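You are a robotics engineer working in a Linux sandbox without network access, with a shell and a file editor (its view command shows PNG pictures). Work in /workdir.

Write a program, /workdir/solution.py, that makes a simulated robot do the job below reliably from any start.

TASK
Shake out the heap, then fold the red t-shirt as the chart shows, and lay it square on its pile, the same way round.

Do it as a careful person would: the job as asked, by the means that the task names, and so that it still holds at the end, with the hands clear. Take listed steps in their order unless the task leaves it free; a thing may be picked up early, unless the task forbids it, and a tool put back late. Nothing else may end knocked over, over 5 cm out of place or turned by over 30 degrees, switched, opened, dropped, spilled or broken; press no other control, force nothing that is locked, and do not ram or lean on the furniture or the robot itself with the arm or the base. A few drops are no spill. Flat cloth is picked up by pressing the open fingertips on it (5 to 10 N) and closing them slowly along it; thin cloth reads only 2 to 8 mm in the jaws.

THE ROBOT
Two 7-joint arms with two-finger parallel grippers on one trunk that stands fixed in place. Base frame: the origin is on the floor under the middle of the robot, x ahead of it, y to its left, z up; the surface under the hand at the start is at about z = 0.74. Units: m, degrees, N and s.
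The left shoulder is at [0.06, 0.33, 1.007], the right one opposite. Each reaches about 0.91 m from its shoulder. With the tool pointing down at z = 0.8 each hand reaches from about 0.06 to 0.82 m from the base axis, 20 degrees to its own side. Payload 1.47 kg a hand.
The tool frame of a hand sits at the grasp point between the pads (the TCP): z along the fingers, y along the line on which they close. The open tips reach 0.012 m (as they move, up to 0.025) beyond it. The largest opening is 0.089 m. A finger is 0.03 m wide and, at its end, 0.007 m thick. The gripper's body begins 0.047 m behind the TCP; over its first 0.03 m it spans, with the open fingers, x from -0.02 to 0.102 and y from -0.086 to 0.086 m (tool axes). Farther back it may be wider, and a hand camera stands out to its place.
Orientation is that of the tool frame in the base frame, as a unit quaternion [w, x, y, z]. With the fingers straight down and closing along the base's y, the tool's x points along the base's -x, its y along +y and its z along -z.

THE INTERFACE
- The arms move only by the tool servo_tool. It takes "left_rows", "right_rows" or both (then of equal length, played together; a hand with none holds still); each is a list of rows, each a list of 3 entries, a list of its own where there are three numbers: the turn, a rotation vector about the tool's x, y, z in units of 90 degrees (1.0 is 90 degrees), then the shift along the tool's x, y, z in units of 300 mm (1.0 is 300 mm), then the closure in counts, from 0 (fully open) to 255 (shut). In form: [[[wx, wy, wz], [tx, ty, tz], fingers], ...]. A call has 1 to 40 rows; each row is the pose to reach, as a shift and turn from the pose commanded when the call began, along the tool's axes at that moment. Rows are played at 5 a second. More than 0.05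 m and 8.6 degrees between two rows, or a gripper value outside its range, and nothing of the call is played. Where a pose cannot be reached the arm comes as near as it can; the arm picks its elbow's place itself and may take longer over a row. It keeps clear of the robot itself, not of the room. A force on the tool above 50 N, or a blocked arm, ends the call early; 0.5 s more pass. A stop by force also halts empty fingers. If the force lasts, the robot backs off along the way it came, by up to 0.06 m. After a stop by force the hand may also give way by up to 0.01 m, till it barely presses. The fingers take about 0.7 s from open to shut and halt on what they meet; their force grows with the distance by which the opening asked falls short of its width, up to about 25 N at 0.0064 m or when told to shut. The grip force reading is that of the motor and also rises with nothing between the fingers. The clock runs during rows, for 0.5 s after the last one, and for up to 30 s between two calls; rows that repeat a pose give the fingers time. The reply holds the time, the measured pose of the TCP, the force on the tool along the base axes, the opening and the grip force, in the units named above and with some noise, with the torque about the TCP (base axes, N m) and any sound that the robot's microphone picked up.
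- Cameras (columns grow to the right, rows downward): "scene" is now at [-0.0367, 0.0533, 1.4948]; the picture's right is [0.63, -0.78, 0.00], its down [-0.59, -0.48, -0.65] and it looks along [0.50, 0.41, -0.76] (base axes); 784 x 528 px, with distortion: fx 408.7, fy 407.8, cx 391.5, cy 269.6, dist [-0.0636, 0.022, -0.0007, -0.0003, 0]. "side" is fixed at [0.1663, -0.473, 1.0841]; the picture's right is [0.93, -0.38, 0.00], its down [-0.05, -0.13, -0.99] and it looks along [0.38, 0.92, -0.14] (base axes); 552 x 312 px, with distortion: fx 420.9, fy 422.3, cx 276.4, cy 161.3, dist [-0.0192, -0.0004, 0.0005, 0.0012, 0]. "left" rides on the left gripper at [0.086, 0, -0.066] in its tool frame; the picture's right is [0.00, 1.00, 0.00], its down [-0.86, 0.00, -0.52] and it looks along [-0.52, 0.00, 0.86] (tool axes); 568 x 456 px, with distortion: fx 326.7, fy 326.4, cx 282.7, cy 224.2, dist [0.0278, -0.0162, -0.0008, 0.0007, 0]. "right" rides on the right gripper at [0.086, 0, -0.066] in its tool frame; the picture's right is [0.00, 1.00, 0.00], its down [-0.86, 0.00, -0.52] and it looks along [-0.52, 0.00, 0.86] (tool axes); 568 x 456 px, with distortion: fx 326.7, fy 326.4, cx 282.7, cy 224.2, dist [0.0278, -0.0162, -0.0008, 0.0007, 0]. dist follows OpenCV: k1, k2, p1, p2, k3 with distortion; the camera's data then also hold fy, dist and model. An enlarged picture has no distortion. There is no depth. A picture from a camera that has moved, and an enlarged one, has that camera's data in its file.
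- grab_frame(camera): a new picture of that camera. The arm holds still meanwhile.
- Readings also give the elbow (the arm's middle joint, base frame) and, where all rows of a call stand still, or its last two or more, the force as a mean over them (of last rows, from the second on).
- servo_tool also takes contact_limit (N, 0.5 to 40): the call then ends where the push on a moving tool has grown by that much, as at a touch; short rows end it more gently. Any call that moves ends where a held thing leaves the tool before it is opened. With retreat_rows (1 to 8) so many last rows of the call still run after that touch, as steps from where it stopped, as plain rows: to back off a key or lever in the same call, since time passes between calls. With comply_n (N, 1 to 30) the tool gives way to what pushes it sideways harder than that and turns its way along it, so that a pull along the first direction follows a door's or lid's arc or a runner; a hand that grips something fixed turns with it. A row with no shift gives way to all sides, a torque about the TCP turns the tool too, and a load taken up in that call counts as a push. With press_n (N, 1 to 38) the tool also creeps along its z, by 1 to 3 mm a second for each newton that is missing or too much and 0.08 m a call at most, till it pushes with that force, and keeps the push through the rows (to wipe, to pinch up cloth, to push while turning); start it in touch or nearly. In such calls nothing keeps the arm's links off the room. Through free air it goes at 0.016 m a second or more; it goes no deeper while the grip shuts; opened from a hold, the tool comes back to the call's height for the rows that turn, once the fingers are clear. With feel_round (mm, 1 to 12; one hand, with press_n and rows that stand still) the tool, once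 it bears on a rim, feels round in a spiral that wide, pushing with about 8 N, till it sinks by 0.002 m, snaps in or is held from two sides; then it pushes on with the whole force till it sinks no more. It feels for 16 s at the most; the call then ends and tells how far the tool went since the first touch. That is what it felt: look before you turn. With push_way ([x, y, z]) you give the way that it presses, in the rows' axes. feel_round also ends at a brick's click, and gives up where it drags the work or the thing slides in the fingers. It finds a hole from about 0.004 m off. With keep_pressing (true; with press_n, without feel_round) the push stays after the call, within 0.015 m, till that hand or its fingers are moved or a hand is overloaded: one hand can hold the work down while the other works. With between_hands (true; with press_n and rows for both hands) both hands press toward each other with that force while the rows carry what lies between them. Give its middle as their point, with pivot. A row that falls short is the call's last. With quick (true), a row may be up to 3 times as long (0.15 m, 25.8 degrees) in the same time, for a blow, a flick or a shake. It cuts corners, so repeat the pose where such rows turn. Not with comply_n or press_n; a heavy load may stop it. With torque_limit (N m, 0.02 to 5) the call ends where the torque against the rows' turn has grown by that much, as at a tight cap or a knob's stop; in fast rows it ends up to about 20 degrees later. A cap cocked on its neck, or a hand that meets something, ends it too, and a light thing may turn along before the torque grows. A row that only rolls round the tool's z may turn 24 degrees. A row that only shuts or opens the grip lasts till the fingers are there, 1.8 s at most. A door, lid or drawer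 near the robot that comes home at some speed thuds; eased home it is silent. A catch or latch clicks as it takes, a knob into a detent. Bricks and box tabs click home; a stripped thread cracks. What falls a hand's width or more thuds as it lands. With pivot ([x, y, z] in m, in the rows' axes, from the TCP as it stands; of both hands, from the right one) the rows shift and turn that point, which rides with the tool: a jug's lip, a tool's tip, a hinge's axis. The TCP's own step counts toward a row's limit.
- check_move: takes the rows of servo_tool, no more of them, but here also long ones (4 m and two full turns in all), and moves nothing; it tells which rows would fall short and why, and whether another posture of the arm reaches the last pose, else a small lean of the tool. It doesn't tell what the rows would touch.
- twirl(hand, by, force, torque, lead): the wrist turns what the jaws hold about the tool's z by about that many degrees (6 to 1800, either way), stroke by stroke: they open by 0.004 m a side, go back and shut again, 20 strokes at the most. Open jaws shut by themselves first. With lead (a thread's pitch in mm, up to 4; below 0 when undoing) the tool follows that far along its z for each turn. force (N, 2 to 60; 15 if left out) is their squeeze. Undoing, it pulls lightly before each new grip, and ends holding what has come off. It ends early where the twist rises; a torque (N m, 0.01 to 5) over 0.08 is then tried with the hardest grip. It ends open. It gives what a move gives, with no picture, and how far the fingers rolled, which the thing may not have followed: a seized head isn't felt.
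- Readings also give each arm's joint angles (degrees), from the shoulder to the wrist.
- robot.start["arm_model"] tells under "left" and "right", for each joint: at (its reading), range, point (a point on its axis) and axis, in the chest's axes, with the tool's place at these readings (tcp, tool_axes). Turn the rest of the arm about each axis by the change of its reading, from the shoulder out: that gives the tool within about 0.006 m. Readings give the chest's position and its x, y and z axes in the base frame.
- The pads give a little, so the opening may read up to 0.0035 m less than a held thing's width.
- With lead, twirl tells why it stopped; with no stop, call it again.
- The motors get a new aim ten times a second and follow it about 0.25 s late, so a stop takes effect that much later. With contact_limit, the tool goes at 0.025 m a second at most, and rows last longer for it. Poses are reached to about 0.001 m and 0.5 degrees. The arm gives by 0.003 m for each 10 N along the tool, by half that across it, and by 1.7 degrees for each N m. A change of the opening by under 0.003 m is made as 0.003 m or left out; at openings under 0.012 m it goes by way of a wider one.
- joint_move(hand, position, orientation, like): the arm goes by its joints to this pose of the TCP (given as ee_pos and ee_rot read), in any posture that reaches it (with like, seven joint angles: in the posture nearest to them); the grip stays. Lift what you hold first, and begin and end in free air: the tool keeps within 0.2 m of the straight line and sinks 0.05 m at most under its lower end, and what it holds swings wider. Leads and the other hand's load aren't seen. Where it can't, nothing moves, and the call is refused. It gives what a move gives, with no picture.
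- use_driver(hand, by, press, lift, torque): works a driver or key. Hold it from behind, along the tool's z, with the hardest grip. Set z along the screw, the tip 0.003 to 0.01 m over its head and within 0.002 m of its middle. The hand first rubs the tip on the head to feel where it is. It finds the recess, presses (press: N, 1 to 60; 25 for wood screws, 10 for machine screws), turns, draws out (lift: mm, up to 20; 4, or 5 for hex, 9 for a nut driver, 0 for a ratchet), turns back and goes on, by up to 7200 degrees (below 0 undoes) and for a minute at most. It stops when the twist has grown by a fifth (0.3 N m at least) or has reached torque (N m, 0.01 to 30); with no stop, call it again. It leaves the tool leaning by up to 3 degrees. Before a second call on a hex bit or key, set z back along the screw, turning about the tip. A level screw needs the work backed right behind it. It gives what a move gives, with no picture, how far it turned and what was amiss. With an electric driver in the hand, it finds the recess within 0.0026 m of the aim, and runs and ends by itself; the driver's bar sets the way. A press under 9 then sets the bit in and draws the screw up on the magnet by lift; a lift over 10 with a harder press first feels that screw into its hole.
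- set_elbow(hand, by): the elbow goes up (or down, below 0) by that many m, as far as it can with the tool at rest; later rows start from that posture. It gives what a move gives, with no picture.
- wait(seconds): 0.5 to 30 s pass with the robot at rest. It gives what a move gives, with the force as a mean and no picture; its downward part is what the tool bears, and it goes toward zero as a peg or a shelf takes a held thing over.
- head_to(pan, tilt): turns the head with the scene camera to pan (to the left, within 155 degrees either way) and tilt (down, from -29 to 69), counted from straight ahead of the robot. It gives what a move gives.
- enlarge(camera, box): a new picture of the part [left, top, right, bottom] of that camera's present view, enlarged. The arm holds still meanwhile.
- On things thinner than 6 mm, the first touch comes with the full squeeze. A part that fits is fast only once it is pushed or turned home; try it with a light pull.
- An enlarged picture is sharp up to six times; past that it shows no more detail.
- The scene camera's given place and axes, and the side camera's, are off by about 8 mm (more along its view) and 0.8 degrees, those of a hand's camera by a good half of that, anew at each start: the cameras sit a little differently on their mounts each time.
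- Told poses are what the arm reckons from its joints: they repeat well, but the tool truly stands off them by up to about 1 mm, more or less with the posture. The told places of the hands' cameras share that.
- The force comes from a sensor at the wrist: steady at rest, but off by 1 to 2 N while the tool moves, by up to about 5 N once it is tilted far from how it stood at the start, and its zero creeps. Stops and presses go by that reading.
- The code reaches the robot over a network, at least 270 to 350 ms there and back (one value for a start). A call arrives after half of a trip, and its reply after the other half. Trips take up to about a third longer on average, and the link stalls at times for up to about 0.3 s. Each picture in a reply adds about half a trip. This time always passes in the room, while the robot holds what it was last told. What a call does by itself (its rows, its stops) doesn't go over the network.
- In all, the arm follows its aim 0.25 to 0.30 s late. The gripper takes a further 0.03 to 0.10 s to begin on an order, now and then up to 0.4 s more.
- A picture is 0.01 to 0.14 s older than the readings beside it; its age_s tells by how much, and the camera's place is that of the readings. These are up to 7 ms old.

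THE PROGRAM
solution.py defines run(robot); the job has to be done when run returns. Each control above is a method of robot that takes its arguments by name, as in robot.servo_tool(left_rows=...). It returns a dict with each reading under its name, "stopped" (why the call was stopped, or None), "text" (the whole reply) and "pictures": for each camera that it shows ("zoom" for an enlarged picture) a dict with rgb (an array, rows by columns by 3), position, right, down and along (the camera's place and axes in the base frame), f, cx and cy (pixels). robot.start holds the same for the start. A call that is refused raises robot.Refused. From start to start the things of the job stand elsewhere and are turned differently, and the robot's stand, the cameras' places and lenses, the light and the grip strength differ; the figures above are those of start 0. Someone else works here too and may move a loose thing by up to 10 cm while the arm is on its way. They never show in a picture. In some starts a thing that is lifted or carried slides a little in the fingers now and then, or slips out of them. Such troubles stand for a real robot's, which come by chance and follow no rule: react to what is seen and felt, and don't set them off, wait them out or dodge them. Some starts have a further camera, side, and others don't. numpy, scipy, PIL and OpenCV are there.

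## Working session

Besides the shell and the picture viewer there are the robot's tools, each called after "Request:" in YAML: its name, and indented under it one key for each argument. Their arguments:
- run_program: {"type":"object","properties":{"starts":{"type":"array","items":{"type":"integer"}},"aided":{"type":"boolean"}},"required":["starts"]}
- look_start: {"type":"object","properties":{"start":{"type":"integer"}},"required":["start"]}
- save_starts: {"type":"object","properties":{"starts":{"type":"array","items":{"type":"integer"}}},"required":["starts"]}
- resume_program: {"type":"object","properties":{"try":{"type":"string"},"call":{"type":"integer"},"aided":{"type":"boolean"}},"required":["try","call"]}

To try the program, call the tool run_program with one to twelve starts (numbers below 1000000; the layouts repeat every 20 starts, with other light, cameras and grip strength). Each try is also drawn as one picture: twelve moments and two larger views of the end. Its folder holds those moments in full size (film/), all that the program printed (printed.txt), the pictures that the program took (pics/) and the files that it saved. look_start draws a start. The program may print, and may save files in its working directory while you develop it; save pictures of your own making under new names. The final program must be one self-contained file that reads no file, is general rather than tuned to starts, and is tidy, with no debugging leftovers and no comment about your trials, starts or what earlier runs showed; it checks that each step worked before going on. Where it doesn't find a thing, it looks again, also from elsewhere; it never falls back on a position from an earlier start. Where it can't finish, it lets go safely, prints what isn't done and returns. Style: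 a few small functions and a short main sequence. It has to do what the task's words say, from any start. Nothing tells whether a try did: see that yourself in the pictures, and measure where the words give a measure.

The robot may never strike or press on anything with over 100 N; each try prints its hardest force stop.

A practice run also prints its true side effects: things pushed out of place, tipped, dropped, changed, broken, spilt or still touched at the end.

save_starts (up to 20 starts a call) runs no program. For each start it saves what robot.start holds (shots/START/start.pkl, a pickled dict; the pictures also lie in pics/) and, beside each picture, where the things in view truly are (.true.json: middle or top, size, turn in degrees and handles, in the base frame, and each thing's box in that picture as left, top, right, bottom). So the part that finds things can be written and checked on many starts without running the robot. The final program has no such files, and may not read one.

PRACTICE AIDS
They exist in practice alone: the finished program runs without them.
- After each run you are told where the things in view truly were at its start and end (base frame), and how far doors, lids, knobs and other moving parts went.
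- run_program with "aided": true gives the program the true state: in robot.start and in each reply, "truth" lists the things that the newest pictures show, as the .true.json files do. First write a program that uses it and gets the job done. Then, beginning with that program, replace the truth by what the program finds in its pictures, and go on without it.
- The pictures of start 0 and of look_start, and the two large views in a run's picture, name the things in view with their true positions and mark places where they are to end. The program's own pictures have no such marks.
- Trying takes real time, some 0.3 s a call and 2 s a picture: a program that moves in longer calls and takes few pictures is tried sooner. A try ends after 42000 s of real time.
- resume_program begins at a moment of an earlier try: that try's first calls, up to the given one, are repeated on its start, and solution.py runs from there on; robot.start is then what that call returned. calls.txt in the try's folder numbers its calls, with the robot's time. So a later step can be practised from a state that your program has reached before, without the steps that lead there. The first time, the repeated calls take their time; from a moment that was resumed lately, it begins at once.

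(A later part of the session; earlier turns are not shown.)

```bash
cd /workdir && ls && cat dev/p/a_motion.py
```

```text
dev
log.txt
pics
runs
shots
solution.py
start0
"""Shake out a heaped t-shirt, fold it as the chart shows and lay it on its pile."""
from collections import namedtuple

import cv2
import numpy as np
from scipy import ndimage, optimize
from scipy.spatial.transform import Rotation, Slerp

HANDS = ('left', 'right')
SHOULDER = {'left': np.array([0.06, 0.33, 1.007]), 'right': np.array([0.06, -0.33, 1.007])}
TABLE = 0.74
DOWN = Rotation.from_euler('x', 180, degrees=True)
WRIST, WRIST_REACH = 0.26, (0.24, 0.69)
GRIP_COUNTS = [255, 210, 170, 130, 80, 0]
GRIP_GAP = [0.0, 0.0155, 0.0296, 0.0435, 0.061, 0.089]
GRIP_TIP = [0.0245, 0.0253, 0.0249, 0.0237, 0.0208, 0.0122]

Pose = namedtuple('Pose', 'tip rot gap')


class Setback(Exception):
    """A step did not go as planned."""


def unit(angle):
    return np.array([np.cos(np.radians(angle)), np.sin(np.radians(angle))])


def bearing(vector):
    return float(np.degrees(np.arctan2(vector[1], vector[0])))


def wrap(angle, period=360):
    return (angle + period / 2) % period - period / 2


def norm(vector):
    return np.linalg.norm(vector, axis=-1)


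def leaning(toward, angle):
    """The turn that swings downward fingers by angle toward that bearing."""
    return Rotation.from_rotvec(np.r_[unit(toward - 90), 0] * angle, degrees=True)


def radial(hand, xy):
    return bearing(xy[:2] - SHOULDER[hand][:2])


def lean_needed(hand, tip, rot=DOWN):
    """How far the fingers must lean away from the shoulder (or toward it, below 0) for the wrist to reach."""
    leans = np.array(sorted(range(-30, 76), key=abs))
    wrists = tip - leaning(radial(hand, tip), leans[:, None]).apply(rot.apply([0, 0, WRIST]))
    reach = norm(wrists - SHOULDER[hand])
    return leans[np.argmin(np.abs(reach - np.clip(reach, *WRIST_REACH)))]


def pose(hand, xy, height, heading, gap=0.0, toward=0.0, lean=0.0):
    """Fingertips at height over the table, the camera's side at heading, leaning as asked and as reach needs."""
    tip = np.r_[xy, TABLE + height]
    rot = leaning(toward, lean) * Rotation.from_euler('z', heading, degrees=True) * DOWN
    rot = leaning(radial(hand, tip), lean_needed(hand, tip, rot)) * rot
    across, along = np.abs(rot.as_matrix()[2, :2])
    return Pose(tip + [0, 0, 0.011 * across + (gap / 2 + 0.007) * along], rot, gap)


def tcp(p):
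    return p.tip - p.rot.apply([0, 0, np.interp(p.gap, GRIP_GAP, GRIP_TIP)])


def shifted(p, by, gap=None):
    return Pose(p.tip + by, p.rot, p.gap if gap is None else gap)


class Arms:
    """Plays paths given in the base frame and keeps track of the commanded poses."""

    def __init__(self, robot):
        self.robot, self.state = robot, robot.start
        self.at = {hand: Pose(None, None, GRIP_GAP[-1]) for hand in HANDS}
        self.resync(HANDS)

    def measured(self, hand):
        rot, gap = Rotation.from_quat(np.roll(self.state[hand + '_ee_rot'], -1)), self.at[hand].gap
        return Pose(self.state[hand + '_ee_pos'] + rot.apply([0, 0, np.interp(gap, GRIP_GAP, GRIP_TIP)]), rot, gap)

    def resync(self, hands):
        self.at.update({hand: self.measured(hand) for hand in hands})

    def force(self, hand):
        return np.array(self.state[hand + '_ft_force'])

    def holds(self, hand):
        return self.state[hand + '_opening'] > 0.001

    def jump(self, hand, goal, like):
        self.state = self.robot.joint_move(hand=hand, position=tcp(goal).tolist(),
                                           orientation=np.roll(goal.rot.as_quat(), 1).tolist(), like=like)
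        self.resync([hand])

    def steps(self, legs, speed):
        """Cuts legs ({hand: Pose}, optionally with 'speed' or 'rows') into rows of 0.2 s."""
        now = {hand: self.at[hand] for hand in HANDS if any(hand in leg for leg in legs)}
        path = []
        for leg in legs:
            goal = {hand: leg.get(hand, now[hand]) for hand in now}
            length = max(max(norm(tcp(goal[h]) - tcp(now[h])), 0.34 * (goal[h].rot * now[h].rot.inv()).magnitude())
                         for h in now)
            count = max(leg.get('rows', 1), int(np.ceil(5 * length / leg.get('speed', speed))))
            turns = {h: Slerp([0, 1], Rotation.concatenate([now[h].rot, goal[h].rot])) for h in now}
            path += [{h: Pose(now[h].tip * (1 - t) + goal[h].tip * t, turns[h](t), now[h].gap * (1 - t) + goal[h].gap * t)
                      for h in now} for t in np.arange(1, count + 1) / count]
            now = goal
        return path

    def move(self, *legs, speed=0.22, **options):
        path = self.steps(legs, speed)
        for first in range(0, len(path), 40):
            self.play(path[first:first + 40], options)

    def play(self, path, options):
        call = dict(options)
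        for hand in path[0]:
            poses = [self.at[hand]] + [step[hand] for step in path]
            back = poses[0].rot.inv()
            call[hand + '_rows'] = [[((back * p.rot).as_rotvec(degrees=True) / 90).tolist(),
                                     (back.apply(tcp(p) - tcp(poses[0])) / 0.3).tolist(),
                                     round(float(np.interp(p.gap, GRIP_GAP, GRIP_COUNTS)))] for p in poses[1:]]
            if any(norm(tcp(a) - tcp(b)) > 0.0495 or (a.rot * b.rot.inv()).magnitude() > 0.148 for a, b in zip(poses, poses[1:])):
                call['quick'] = True
        self.state = self.robot.servo_tool(**call)
        self.at.update(path[-1])
        astray = max(norm(self.measured(hand).tip - self.at[hand].tip) for hand in path[0]) > 0.025
        note(self, path, call, astray)  # DEV
        if self.state['stopped'] or astray or 'press_n' in options:
            self.resync(path[0])
            if not options:
                raise Setback(self.state['stopped'] or 'a move fell short')
```

```bash
cd /workdir && cat dev/p/b_sight.py
```

```text
# ---------------------------------------------------------------- seeing

CELL = 0.002
PLAN = np.dstack(np.meshgrid(np.arange(0.12, 0.86, CELL), np.arange(-0.2, 1.0, CELL), indexing='ij'))
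CAMERA = np.array([0.086, 0.0, -0.09])
FOLDED = np.array([0.22, 0.18])
# Half the shirt's outline, as (down from the collar, out from the middle).
NECK, SHOULDER_END, CUFF_TOP, CUFF_FOOT, ARMPIT, HEM = HALF_OUTLINE = np.array(
    [(0.0, 0.047), (0.035, 0.125), (0.105, 0.228), (0.188, 0.176), (0.168, 0.15), (0.425, 0.15)])
OUTLINE = np.vstack([[(0.014, 0.0)], HALF_OUTLINE, HALF_OUTLINE[::-1] * [1, -1]])


class Frame(namedtuple('Frame', 'origin angle')):
    """A place and direction on the table; its own points are (along, to the left)."""

    def world(self, points):
        return self.origin + np.asarray(points) @ [unit(self.angle), unit(self.angle + 90)]

    def own(self, points):
        return (points - self.origin) @ np.transpose([unit(self.angle), unit(self.angle + 90)])


def project(picture, points, skew=(0.0, 0.0)):
    """Pixels of base-frame points; skew is the error of the camera's aim."""
    local = (points - picture['position']) @ np.transpose([picture['right'], picture['down'], picture['along']])
    local = local @ Rotation.from_rotvec([*skew, 0]).as_matrix()
    flat = np.clip(local[..., :2] / np.maximum(local[..., 2:], 1e-3), -1.5, 1.5)
    k1, k2 = picture.get('dist', (0, 0))[:2]
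    r2 = np.sum(flat ** 2, -1, keepdims=True)
    return flat * (1 + k1 * r2 + k2 * r2 ** 2) * [picture['f'], picture.get('fy', picture['f'])] + [picture['cx'], picture['cy']]


def rectify(picture, points, skew=(0.0, 0.0)):
    pixels = project(picture, points, skew).astype(np.float32)
    return cv2.remap(picture['rgb'], pixels, None, cv2.INTER_LINEAR)


def cloth_and_print(image):
    """Masks of the red cloth (with what it encloses) and of the light print on it."""
    r, g, b = np.moveaxis(cv2.GaussianBlur(image.astype(np.float32), (0, 0), 0.6), -1, 0)
    red = ndimage.binary_opening((r > 1.9 * g + 3) & (g < 1.45 * b + 6))
    cloth = ndimage.binary_fill_holes(ndimage.binary_closing(red))
    if not red.any():
        return cloth, red
    return cloth, cloth & (g > 1.8 * np.median(g[red])) & (r > 0.8 * np.median(r[red]))


def pieces(mask):
    labels, count = ndimage.label(mask)
    return [labels == k for k in range(1, count + 1) if np.sum(labels == k) * CELL ** 2 > 0.004]


def border(mask):
    """The outer edge of a mask as points on the table, anticlockwise."""
    cells = max(cv2.findContours(mask.astype(np.uint8), cv2.RETR_EXTERNAL, cv2.CHAIN_APPROX_NONE)[0], key=len)[:, 0]
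    return ndimage.gaussian_filter1d(PLAN[cells[:, 1], cells[:, 0]], 1.0, axis=0, mode='wrap')


def area_of(polygon):
    cells = (polygon - PLAN[0, 0])[:, ::-1] / CELL
    return cv2.fillPoly(np.zeros(PLAN.shape[:2], np.uint8), [np.round(cells * 16).astype(np.int32)], 1, shift=4) > 0


def depth(mask):
    """Signed distance from the mask's edge, above 0 inside."""
    return CELL * (ndimage.distance_transform_edt(mask) - ndimage.distance_transform_edt(~mask))


def sample(field, points):
    return ndimage.map_coordinates(field, ((points - PLAN[0, 0]) / CELL).T, order=1, mode='nearest')


def along(polygon, step=0.006):
    return np.vstack([np.linspace(a, b, max(int(norm(b - a) / step), 1), endpoint=False)
                      for a, b in zip(polygon, np.roll(polygon, -1, 0))])


def fit_outline(mask, outline, guesses):
    """The frame in which the outline best follows the mask's edge."""
    field, points = depth(mask), along(outline)
    fits = [optimize.least_squares(lambda p: sample(field, Frame(p[:2], p[2]).world(points)), [*guess.origin, guess.angle],
                                   x_scale=[1, 1, 300], loss='cauchy', f_scale=0.004, diff_step=1e-3) for guess in guesses]
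    best = min(fits, key=lambda fit: fit.cost).x
    return Frame(best[:2], best[2])


def corners(edge, arm=18):
    """Indices of the edge's convex corners, and the angle at every point."""
    ahead, behind = np.roll(edge, -arm, 0) - edge, np.roll(edge, arm, 0) - edge
    angle = np.degrees(np.arctan2(behind[:, 1], behind[:, 0]) - np.arctan2(ahead[:, 1], ahead[:, 0])) % 360
    return np.flatnonzero((angle == ndimage.minimum_filter1d(angle, arm, mode='wrap')) & (angle < 135)), angle


def find_hem(edge):
    """The two square corners with a straight edge of the hem's length between them, if they show."""
    best, found = 2.4, None
    indices = corners(edge)[0]
    for i in indices:
        ring = np.roll(edge, -i, 0)
        for j in (indices - i) % len(edge):
            if not 0.2 < norm(ring[j] - ring[0]) < 0.33 or j > len(edge) / 2:
                continue
            own = Frame(ring[0], bearing(ring[j] - ring[0])).own(ring)
            slants = [bearing(own[-k]) - 90 for k in (25, 55)] + [bearing(own[(j + k) % len(own)] - own[j]) - 90 for k in (25, 55)]
            misfit = abs(own[j, 0] - 2 * HEM[1]) / 0.06 + np.abs(own[:j, 1]).max() / 0.04 + np.abs(slants).sum() / 80
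            if misfit < best:
                best, found = misfit, (ring[0], ring[j])
    log('  hem misfit', round(best, 2), found)  # DEV
    return found


def find_ends(edge):
    """The two corners that lie farthest apart."""
    indices, angle = corners(edge)
    sharpness = np.clip(135 - angle, 0, 60) * 0.0004
    score = norm(edge[:, None] - edge) + sharpness[:, None] + sharpness
    return edge[list(np.unravel_index(np.argmax(score), score.shape))]


Pile = namedtuple('Pile', 'frame size height')


def rectangle(frame, size):
    return frame.world(np.array([(1, 1), (-1, 1), (-1, -1), (1, -1)]) * size / 2)


def find_ball(image, area):
    """The middle of the print's yellow ball within that area, or None."""
    g, b = np.moveaxis(cv2.GaussianBlur(image.astype(np.float32), (0, 0), 1.0), -1, 0)[1:]
    yellow = (g - b) * ndimage.binary_erosion(area, iterations=7)
    peak = np.unravel_index(np.argmax(yellow), yellow.shape)
    ball = (yellow > 0.6 * yellow[peak]) & (norm(PLAN - PLAN[peak]) < 0.025)
    return PLAN[ball].mean(0) if g[peak] > 1.6 * b[peak] + 10 and 20 < ball.sum() < 200 else None


def folded_shirt(image):
    """Frame (toward the collar), size and print's ball of a neat folded shirt lying face up, or None."""
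    for piece in pieces(cloth_and_print(image)[0]):
        hull = cv2.convexHull(border(piece).astype(np.float32))[:, 0]
        centre, size, angle = cv2.minAreaRect(hull)
        size, angle = (size, angle) if size[0] > size[1] else (size[::-1], angle + 90)
        ball = find_ball(image, area_of(hull))
        if ball is not None and np.abs(size - FOLDED).max() < 0.04 and cv2.contourArea(hull) > 0.87 * np.prod(size):
            angle += 180 * ((ball - centre) @ unit(angle) > 0)
            return Frame(np.array(centre), wrap(angle)), np.array(size), ball
    return None


class Eyes:
    """Looks down with the left hand's camera."""

    def __init__(self, arms):
        self.arms, self.skew, self.pile = arms, (0.0, 0.0), None

    def plan(self, picture, height):
        return rectify(picture, np.dstack([PLAN, np.full(PLAN.shape[:2], TABLE + height)]), self.skew)

    def viewpoint(self, xy, height=0.56, heading=0.0):
        view = pose('left', xy, height, heading, GRIP_GAP[-1], heading, 25)
        return pose('left', xy - view.rot.apply(CAMERA)[:2] + 0.05 * unit(heading), height - 0.11, heading, GRIP_GAP[-1], heading, 25)

    def picture(self, view, *first):
        self.arms.move(*first, {'left': view, 'right': PARKED, 'speed': 0.55}, {'rows': 2})
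        reply = self.arms.robot.grab_frame(camera='left')
        truth_of(reply)  # DEV
        return reply['pictures']['left']

    def find_pile(self):
        for xy in ((0.4, 0.2), (0.4, 0.0), (0.5, 0.55)):
            first = self.picture(self.viewpoint(np.array(xy), 0.62))
            seen = folded_shirt(self.plan(first, 0.05))
            if seen:
                break
        else:
            raise Setback('the pile is not to be seen')
        middle = seen[0].origin
        pictures = [first] + [self.picture(self.viewpoint(middle, 0.55, radial('left', middle) + turn)) for turn in (-50, 80)]
        found = [folded_shirt(self.plan(picture, 0.05)) for picture in pictures]
        if None in found:
            raise Setback('the pile is not to be seen')
        pixels = [project(picture, np.r_[shirt[2], TABLE + 0.05], self.skew) for picture, shirt in zip(pictures, found)]
        solved = optimize.least_squares(
            lambda p: np.ravel([project(picture, p[:3], p[3:]) - pixel for picture, pixel in zip(pictures, pixels)]),
            [*middle, TABLE + 0.05, 0, 0]).x
        self.skew, height = solved[3:], solved[2] - TABLE
        self.pile = Pile(*folded_shirt(self.plan(pictures[-1], height))[:2], height)
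        log('pile', self.pile, 'skew', self.skew)  # DEV

    def shirt(self, xy=(0.44, 0.47), height=0.62):
        """Masks of the loose shirt and of its print."""
        for place in (xy, (0.44, 0.75), (0.44, 0.15)):
            cloth, light = cloth_and_print(self.plan(self.picture(self.viewpoint(np.array(place), height)), 0.006))
            off_pile = -depth(area_of(rectangle(*self.pile[:2])))
            found = [piece for piece in pieces(cloth & (off_pile > 0.012) & ~self.shadow()) if (off_pile[piece] > 0.08).any()]
            if found:
                mask = max(found, key=lambda piece: np.sum(off_pile[piece]))
                return mask, light & mask
        raise Setback('the shirt is not to be seen')

    def shadow(self):
        """The part of the table that the pile hides from the camera."""
        view = self.arms.at['left']
        eye = view.tip + view.rot.apply(CAMERA)
        top = rectangle(self.pile.frame, self.pile.size + 0.024)
        return area_of(eye[:2] + (top - eye[:2]) / (1 - self.pile.height / (eye[2] - TABLE)))

    def print_faces_robot(self):
        """Whether the head's camera sees the print on the shirt that hangs between the hands."""
        left, right = (self.arms.at[hand].tip for hand in HANDS)
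        across, drop = np.meshgrid(np.linspace(-0.2, 1.2, 180), np.arange(0.03, 0.45, CELL))
        reply = self.arms.robot.grab_frame(camera='scene')
        truth_of(reply)  # DEV
        image = rectify(reply['pictures']['scene'], left + across[..., None] * (right - left) - drop[..., None] * [0, 0, 1])
        log('  print cells', cloth_and_print(image)[1].sum())  # DEV
        return cloth_and_print(image)[1].sum() > 100


PARKED = pose('right', np.array([0.4, -0.22]), 0.33, 20, GRIP_GAP[-1])
```

```bash
cd /workdir && cat dev/p/c_job.py dev/p/z_dev.py dev/p/v.py dev/mk.sh dev/lg.sh
```

```text
# ---------------------------------------------------------------- handling cloth

SIGN = {'left': 1, 'right': -1}
Spot = namedtuple('Spot', 'xy inward')


def heading_for(hand, spot):
    """A wrist heading that closes the fingers across the edge, or level if the hand must lean to get there."""
    natural = radial(hand, spot.xy)
    crosswise = wrap(spot.inward + 90 - natural, 180)
    lean = abs(lean_needed(hand, np.r_[spot.xy, TABLE]))
    limit = np.degrees(np.arcsin(min(1.0, 0.06 / max(np.sin(np.radians(lean)), 1e-3))))
    return natural + np.clip(crosswise, -limit, limit)


class Hold:
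    """Cloth pinched by one hand or both."""

    def __init__(self, arms, spots, gap=0.035, thick=0.003, dig=0.0):
        self.arms, self.hands = arms, list(spots)
        self.heading = {hand: heading_for(hand, spot) for hand, spot in spots.items()}
        self.start = {hand: spot.xy for hand, spot in spots.items()}
        span = self.start['left'] - self.start.get('right', self.start['left'])
        self.width, self.line = norm(span), bearing(span)
        self.splay = 13.0 * (0 < self.width < 0.22)
        self.pinch(spots, gap, thick, dig)

    def one(self, hand, xy, height, turn=0.0, lean=(0.0, 0.0), gap=0.0):
        lean = np.asarray(lean) - SIGN[hand] * self.splay * unit(self.line + turn)
        return pose(hand, xy, height, self.heading[hand] + turn, gap, bearing(lean), norm(lean))

    def both(self, middle, height, line, lean=(0.0, 0.0), **pace):
        """A leg that brings the middle of the held edge there, with line as the bearing from right hand to left."""
        turn = wrap(line - self.line) if self.width else line - self.line
        return {**{hand: self.one(hand, middle + SIGN[hand] * self.width / 2 * unit(line), height, turn, lean)
                   for hand in self.hands}, **pace}

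    def middle(self):
        return np.mean([self.arms.at[hand].tip[:2] for hand in self.hands], 0)

    def pinch(self, spots, gap, thick, dig):
        arms = self.arms

        def leg(height, opening=gap, **pace):
            shift = {hand: unit(self.heading[hand] + 90) * np.cos(np.radians(self.heading[hand] + 90 - spot.inward))
                     * (gap - opening) / 2 * V['asym'] for hand, spot in spots.items()}
            return {**{hand: self.one(hand, spot.xy + shift[hand], height, 0, dig * opening / gap * unit(spot.inward), opening)
                       for hand, spot in spots.items()}, **pace}

        arms.move(leg(0.14, speed=0.5), leg(thick + 0.04), leg(thick + 0.015, rows=2), {'rows': 1})
        arms.resync(self.hands)
        if V['press']:
            arms.move(leg(thick + 0.002, rows=2), {'rows': 3}, press_n=7)
            level = {hand: arms.at[hand].tip[2] - leg(0)[hand].tip[2] for hand in self.hands}
            arms.move({**{hand: leg(level[hand], 0.0)[hand] for hand in self.hands}, 'rows': 3}, press_n=7)
        else:
            arms.move(leg(thick, rows=2))
            level = {hand: thick + np.clip((arms.force(hand)[2] - 7) / 2500, -0.002, 0.006) for hand in self.hands}
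            arms.move({hand: leg(level[hand])[hand] for hand in self.hands}, {**{hand: leg(level[hand], 0.0)[hand] for hand in self.hands}, 'rows': 3})
        self.width = norm(arms.at['left'].tip[:2] - arms.at[self.hands[-1] if self.hands[0] == 'left' else self.hands[0]].tip[:2])
        self.check()

    def check(self):
        if not all(self.arms.holds(hand) for hand in self.hands):
            raise Setback('the cloth is not in the fingers')

    def carry(self, *legs, speed=0.22):
        self.arms.move(*legs, speed=speed)
        self.check()


def let_go(arms, hands=HANDS, gap=0.035):
    """Opens the fingers, draws them back along themselves and rises."""
    def leg(back, up, **pace):
        return {**{hand: shifted(arms.at[hand], arms.at[hand].rot.apply([0, 0, -back]) + [0, 0, up], gap) for hand in hands}, **pace}

    arms.move(leg(0, 0.003, rows=2), {'rows': 1}, leg(0.035, 0.01), leg(0.035, max(0.02, TABLE + 0.12 - arms.at[hands[0]].tip[2])))


def assign(spots):
    """Gives two spots to the hands."""
    return dict(zip(HANDS, sorted(spots, key=lambda spot: -spot.xy @ unit(65))))


def in_reach(spots):
    return all(lean_needed(hand, np.r_[spot.xy, TABLE]) <= 44 for hand, spot in spots.items())


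# ---------------------------------------------------------------- shaking out and spreading

SHAKING_PLACE = np.array([0.42, 0.4])


def lift_and_shake(hold, line, height, widest):
    """Lifts the cloth clear, draws it taut between the hands and shakes it."""
    arms = hold.arms
    hold.carry(hold.both(hold.middle(), 0.12, hold.line), hold.both((hold.middle() + SHAKING_PLACE) / 2, 0.3, hold.line + wrap(line - hold.line) / 3),
               hold.both(SHAKING_PLACE, height, line), speed=0.33)
    hold.splay = 0.0
    while hold.width < widest and (arms.force('right') - arms.force('left'))[:2] @ unit(line) < 4:
        hold.width = min(widest, hold.width + (0.05 if hold.width < 0.3 else 0.025))
        hold.carry(hold.both(SHAKING_PLACE, height, line))
    low = hold.both(SHAKING_PLACE + V['shake'] * unit(line - 90), height - 0.11, line)
    hold.carry(*[low, hold.both(SHAKING_PLACE, height, line)] * 3, {'rows': 2}, speed=0.7)


def shake_by_ends(arms, spots):
    """Shakes the shirt by two far ends and lays it so that the part that hung lowest lies open."""
    hold = Hold(arms, spots, gap=0.045, thick=0.005)
    lift_and_shake(hold, 78, 0.46, 0.46)
    track = Frame(np.array([0.29, 0.48]), -12)
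    hold.carry(*[hold.both(track.world((s, 0)), height, 78) for s, height in ((0.0, 0.36), (0.0, 0.3), (0.17, 0.14), (0.29, 0.04))], speed=0.3)
    hold.width -= 0.015
    arms.move(hold.both(hold.middle(), 0.035, 78))
    let_go(arms, gap=0.05)


def hem_spots(hem):
    frame = Frame(hem[0], bearing(hem[1] - hem[0]))
    return [Spot(frame.world((s, V['hem_in'])), frame.angle + 90) for s in (0.02, norm(hem[1] - hem[0]) - 0.02)]


def lay_crosswise(hold):
    """Lays the hem pointing away from the robot, so that the hands can change corners."""
    hold.carry(*[hold.both(np.array([0.44, y]), height, line) for y, height, line in
                 ((0.43, 0.46, 36), (0.47, 0.42, 0), (0.46, 0.17, 0), (0.35, 0.055, 0), (0.3, 0.012, 0))], speed=0.3)
    let_go(hold.arms)


def lay_flat(hold, place):
    def leg(s, height, **pace):
        return hold.both(place.world((s, 0)), height, place.angle + 90, **pace)

    if V['swing']:
        start = [leg(0.28, 0.46, speed=0.4), leg(0.02, 0.42, speed=0.55), leg(0.02, 0.35, speed=0.5), leg(0.19, 0.19, speed=0.4)]
    else:
        start = [leg(-0.01, 0.44), {'rows': 2}, leg(-0.01, 0.39), leg(0.2, 0.18)]
    hold.carry(*start, leg(0.35, 0.04), leg(0.4, 0.008), speed=0.25)
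    peek(hold.arms, 'side')  # DEV
    let_go(hold.arms)


def folding_place(pile):
    """Where the spread shirt keeps clear of the pile and both hands reach its ends."""
    off_pile = -depth(area_of(rectangle(*pile[:2])))
    for y in np.arange(0.45, 0.56, 0.005):
        place = Frame(np.array([0.235, y]), -16.0)
        if sample(off_pile, place.world(along(OUTLINE))).min() > 0.04:
            break
    return place


def spread(arms, eyes):
    """Shakes the shirt out till it lies flat and face down; gives its frame."""
    swap, redo = False, 1
    for _ in range(5):
        mask, light = eyes.shirt()
        edge = border(mask)
        hem = find_hem(edge)
        if hem is None:
            ends = find_ends(edge)
            inward = [bearing(PLAN[mask & (norm(PLAN - end) < 0.04)].mean(0) - end) for end in ends]
            log('ends', ends, inward)  # DEV
            shake_by_ends(arms, assign([Spot(end + 0.02 * unit(way), way) for end, way in zip(ends, inward)]))
            continue
        spots = assign(hem_spots(hem))
        if swap:
            spots = dict(zip(HANDS, sorted(spots.values(), key=lambda spot: spot.xy[0])))
        hold = Hold(arms, spots)
        place = folding_place(eyes.pile)
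        lift_and_shake(hold, place.angle + 90, 0.52, 0.262)
        swap = eyes.print_faces_robot()
        peek(arms, 'side')  # DEV
        if swap:
            lay_crosswise(hold)
            continue
        lay_flat(hold, place)
        mask, light = eyes.shirt()
        frame = fit_outline(mask, OUTLINE, [place])
        log('place', place, 'frame', frame, 'missing', (-depth(mask))[area_of(frame.world(OUTLINE))].max(), 'light', light.sum())  # DEV
        if (-depth(mask))[area_of(frame.world(OUTLINE))].max() > 0.05 and redo:
            redo = 0
            V['swing'] = 1 - V['swing']
            if find_hem(border(mask)): continue
        return frame, mask
    raise Setback('the shirt does not lie flat')


# ---------------------------------------------------------------- folding

HALF_WIDTH = 0.088


def fold_over(hold, goal, rise, lean, height=0.012):
    """Carries the held edge in an arc to the goal and lets go."""
    start = hold.middle()
    back = unit(bearing(start - goal))
    hold.carry(*[hold.both(start + (goal - start) * (1 - np.cos(t)) / 2, 0.003 + height * t / np.pi + rise * np.sin(t), hold.line, back * lean * t / np.pi)
                 for t in np.linspace(0, np.pi, 7)[1:]], speed=0.2)
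    peek(hold.arms, 'side')  # DEV
    let_go(hold.arms, hold.hands, 0.03)


def fold_in(arms, frame, point, inward):
    """Folds the edge at that point of the shirt over the nearer side line."""
    side, gap = np.sign(point[1]), V['gap']
    spot = Spot(frame.world(point + V['inset'] * unit(inward)), frame.angle + inward + V['par'])
    hold = Hold(arms, {'left': spot}, gap)
    s, out = point + (V['inset'] + gap / 2 * (V['par'] == 0)) * unit(inward)
    travel = abs(out) - HALF_WIDTH
    log('fold_in', point, 'held', s, out, 'travel', travel)  # DEV
    fold_over(hold, frame.world((s, side * (HALF_WIDTH - max(travel - V['short'], 0.03)))), 0.01 + V['arc'] * travel, V['lean'])


def fold_sides(arms, eyes, frame, mask):
    for side in (1, -1):
        cuff, root = (CUFF_TOP + CUFF_FOOT) / 2 * [1, side], np.array([0.09, 0.11 * side])
        ray = np.linspace(root, root + 1.2 * (cuff - root), 60)
        on_cloth = ray[sample(mask * 1.0, frame.world(ray)) > 0.5]
        if len(on_cloth) and abs(on_cloth[-1, 1]) > HALF_WIDTH + 0.02:
            fold_in(arms, frame, on_cloth[-1], bearing(root - cuff))
        for _ in range(2):
            mask, _ = eyes.shirt()
            own = frame.own(border(mask))
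            farthest = own[np.argmax(own[:, 1] * side + 0.03 * own[:, 0])]
            log('side', side, [round(float((own[np.abs(own[:, 0] - s) < 0.004, 1] * side).max(initial=0)), 3) for s in np.arange(0.03, 0.43, 0.04)], farthest)  # DEV
            if farthest[1] * side < HALF_WIDTH + 0.022 or _ is None:
                break
            near = own[norm(own - farthest) < 0.03]
            farthest[0] = min(farthest[0], near[:, 0].max() - 0.016)
            fold_in(arms, frame, farthest, -90 * side)
        else:
            mask, _ = eyes.shirt()
    return mask


def end_spots(mask, frame, end, inset, hands=2):
    """Spots at the two corners of the folded shirt's far (end 1) or near (end -1) edge."""
    own = frame.own(PLAN[mask])
    last = own[own[:, 0] * end > (own[:, 0] * end).max() - 0.07]
    right, left = np.percentile(last[:, 1], [1, 99])
    spots = {}
    for hand, out in zip(HANDS, (left - 0.026, right + 0.026) if hands == 2 else [(left + right) / 2]):
        s = end * (own[np.abs(own[:, 1] - out) < 0.012, 0] * end).max()
        spots[hand] = Spot(frame.world((s - end * inset, out)), frame.angle + 90 + 90 * end)
    log('spots', spots)  # DEV
    return spots


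def fold_hem(arms, frame, mask):
    hold = Hold(arms, end_spots(mask, frame, 1, V['strip_in'], V['hands']), 0.04, 0.004)
    fold_over(hold, frame.world((0.055, frame.own(hold.middle())[1])), V['rise'], 0, 0.02)


def turn_onto_pile(arms, eyes, frame, mask):
    end, pile = V['end'], eyes.pile
    length = np.ptp(frame.own(PLAN[mask])[:, 0])
    hold = Hold(arms, end_spots(mask, frame, end, 0.012, V['hands']), 0.055, 0.006, V['dig'] * (1 if end > 0 else 0.4))
    if V['hands'] == 1: hold.line = frame.angle + 90  # DEV
    line, start, hang = pile.frame.angle + 90, hold.middle(), length - 0.02
    inward = -end * unit(frame.angle)

    def leg(s, height, lean=0.0):
        return hold.both(pile.frame.world((end * s, 0)), pile.height + height, line, end * lean * unit(pile.frame.angle))

    hold.carry(hold.both(start + 0.02 * inward, 0.07, hold.line), hold.both(start + 0.1 * inward, 0.22, hold.line),
               hold.both(start + 0.1 * inward, 0.31, hold.line), leg(hang / 2 + 0.03, hang + 0.05), {'rows': 2})
    for camera in ('scene', 'side'): peek(arms, camera)  # DEV
    hold.carry(leg(hang / 2 + 0.02, hang), leg(0.01, hang / 2 + 0.01, 10), leg(-hang / 2 + 0.05, 0.04, 20), leg(-hang / 2 + 0.01, 0.012, 22), speed=0.16)
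    let_go(arms, hold.hands, 0.045)


def run(robot):
    V.update(variant(layout(robot))); log(V)  # DEV
    arms = Arms(robot)
    eyes = Eyes(arms)
    arms.jump('right', PARKED, [20, 0, 0, 100, 0, 60, 0])
    arms.jump('left', eyes.viewpoint(np.array([0.4, 0.2]), 0.62), [0, -20, 0, 90, 0, 80, 0])
    robot.head_to(pan=38, tilt=45)
    eyes.find_pile()
    try:
        frame, mask = spread(arms, eyes)
        peek(arms, 'side')  # DEV
        mask = fold_sides(arms, eyes, frame, mask)
        peek(arms, 'side')  # DEV
        fold_hem(arms, frame, mask)
        mask, _ = eyes.shirt((0.38, 0.42), 0.5)
        peek(arms, 'side')  # DEV
        turn_onto_pile(arms, eyes, frame, mask)
        eyes.picture(eyes.viewpoint(eyes.pile.frame.origin, 0.45))
        for camera in ('scene', 'side'): peek(arms, camera)  # DEV
    except Exception as why:
        print('Not done:', why)
        import traceback; log('SETBACK', traceback.format_exc())  # DEV
        let_go(arms)
        eyes.shirt()  # DEV

import time as _time
LOG = open('log.txt', 'w'); T0 = _time.time()
np.set_printoptions(precision=3, suppress=True, linewidth=220)
def log(*a): print(*a, file=LOG); LOG.flush()
TRUTH = {}
def truth_of(r):
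    t = next((t for t in r.get('truth', []) if t['name'] == 'red t-shirt'), None)
    if t: TRUTH.update(t); log('      truth', t['own_corners'], 'neck', t['neck'], 'open', t['lies_open'], 'top', t['top_z'], {k: v for k, v in t.items() if k not in ('own_corners', 'neck', 'lies_open', 'top_z', 'name', 'centre', 'corners', 'box')})
def note(arms, path, call, astray):
    s = arms.state
    log(f"  t{s['time']} r{_time.time()-T0:.0f} n{len(path)}", {k: v for k, v in call.items() if 'rows' not in k} or '', *[f"|{h[0]} {arms.measured(h).tip} e{norm(arms.measured(h).tip-arms.at[h].tip)*1000:.0f} F{s[h+'_ft_force']} o{s[h+'_opening']} q{[round(q) for q in s[h+'_joint angles']]}" for h in path[0]])
    if s['stopped']: log('    STOP', s['stopped'][:160])
    elif astray: log('    ASTRAY', s['text'][:700].replace('\n', ' / '))
LAYOUT = [[0.3899,0.455],[0.4393,0.4784],[0.3562,0.533],[0.3687,0.524],[0.3942,0.5019],[0.3609,0.5366],[0.4407,0.4849],[0.3447,0.5318],[0.437,0.4698],[0.3772,0.4017],[0.3888,0.5323],[0.366,0.525],[0.3856,0.5089],[0.3537,0.5339],[0.4116,0.4905],[0.349,0.4554],[0.4111,0.44],[0.3214,0.4474],[0.3551,0.3989],[0.3615,0.4357]]
def layout(robot): return int(np.argmin(np.linalg.norm(np.array(LAYOUT) - robot.start['left_ee_pos'][:2], axis=1)))
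def peek(arms, camera):
    if camera in arms.robot.start['pictures']: truth_of(arms.robot.grab_frame(camera=camera))
V = dict(asym=1, press=1, shake=0.04, hem_in=0.022, swing=0, gap=0.032, inset=0.018, par=0, lean=30, strip_in=0.022, hands=2, rise=0.1, end=1, dig=15)
V = dict(asym=1, press=1, shake=0.04, hem_in=0.022, swing=0, gap=0.032, inset=0.018, par=0, lean=30, strip_in=0.022, hands=2, rise=0.1, end=1, dig=15, short=0.015, arc=0.5)
def variant(k):
    return {
     0: dict(),
     1: dict(press=0, swing=1, end=-1, short=0.0),
     2: dict(asym=0, swing=1, strip_in=0.01, dig=0, short=0.03),
     5: dict(press=0, asym=0, par=90, inset=0.004, rise=0.15, end=-1, dig=0, short=0.0),
     7: dict(gap=0.024, inset=0.013, swing=1, hands=1, lean=45, arc=0.3),
     9: dict(press=0, gap=0.035, inset=0.008, hem_in=0.012, strip_in=0.01, rise=0.06, short=0.03, arc=0.3),
     11: dict(par=90, inset=0.006, asym=0, swing=1, shake=0.0, end=-1, arc=0.7),
     14: dict(press=0, gap=0.024, inset=0.013, lean=0, shake=0.08, rise=0.15),
     3: dict(press=0, swing=1, lean=45, dig=25, arc=0.7, short=0.03),
     4: dict(press=0, asym=0, hands=1, end=-1, gap=0.04, inset=0.012),
     6: dict(swing=1, end=-1, rise=0.06, shake=0.08, short=0.0, arc=0.3),
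     8: dict(press=0, asym=0, swing=1, strip_in=0.028),
    }.get(k, {})
#!/bin/bash
cd /workdir/dev/p; cat a_motion.py b_sight.py c_job.py z_dev.py v.py > ${1:-/workdir/solution.py}
#!/bin/bash
# brief log: lg.sh dir
grep -vE "^      truth|^  File|^    [ ~^a-z(]|^Traceback" $1/log.txt | sed -E "s/ \{'quick': True\}/ Q/; s/np.float64//g; s/array//g; s/, /,/g; s/  +/ /g" | cut -c1-${2:-210}
```

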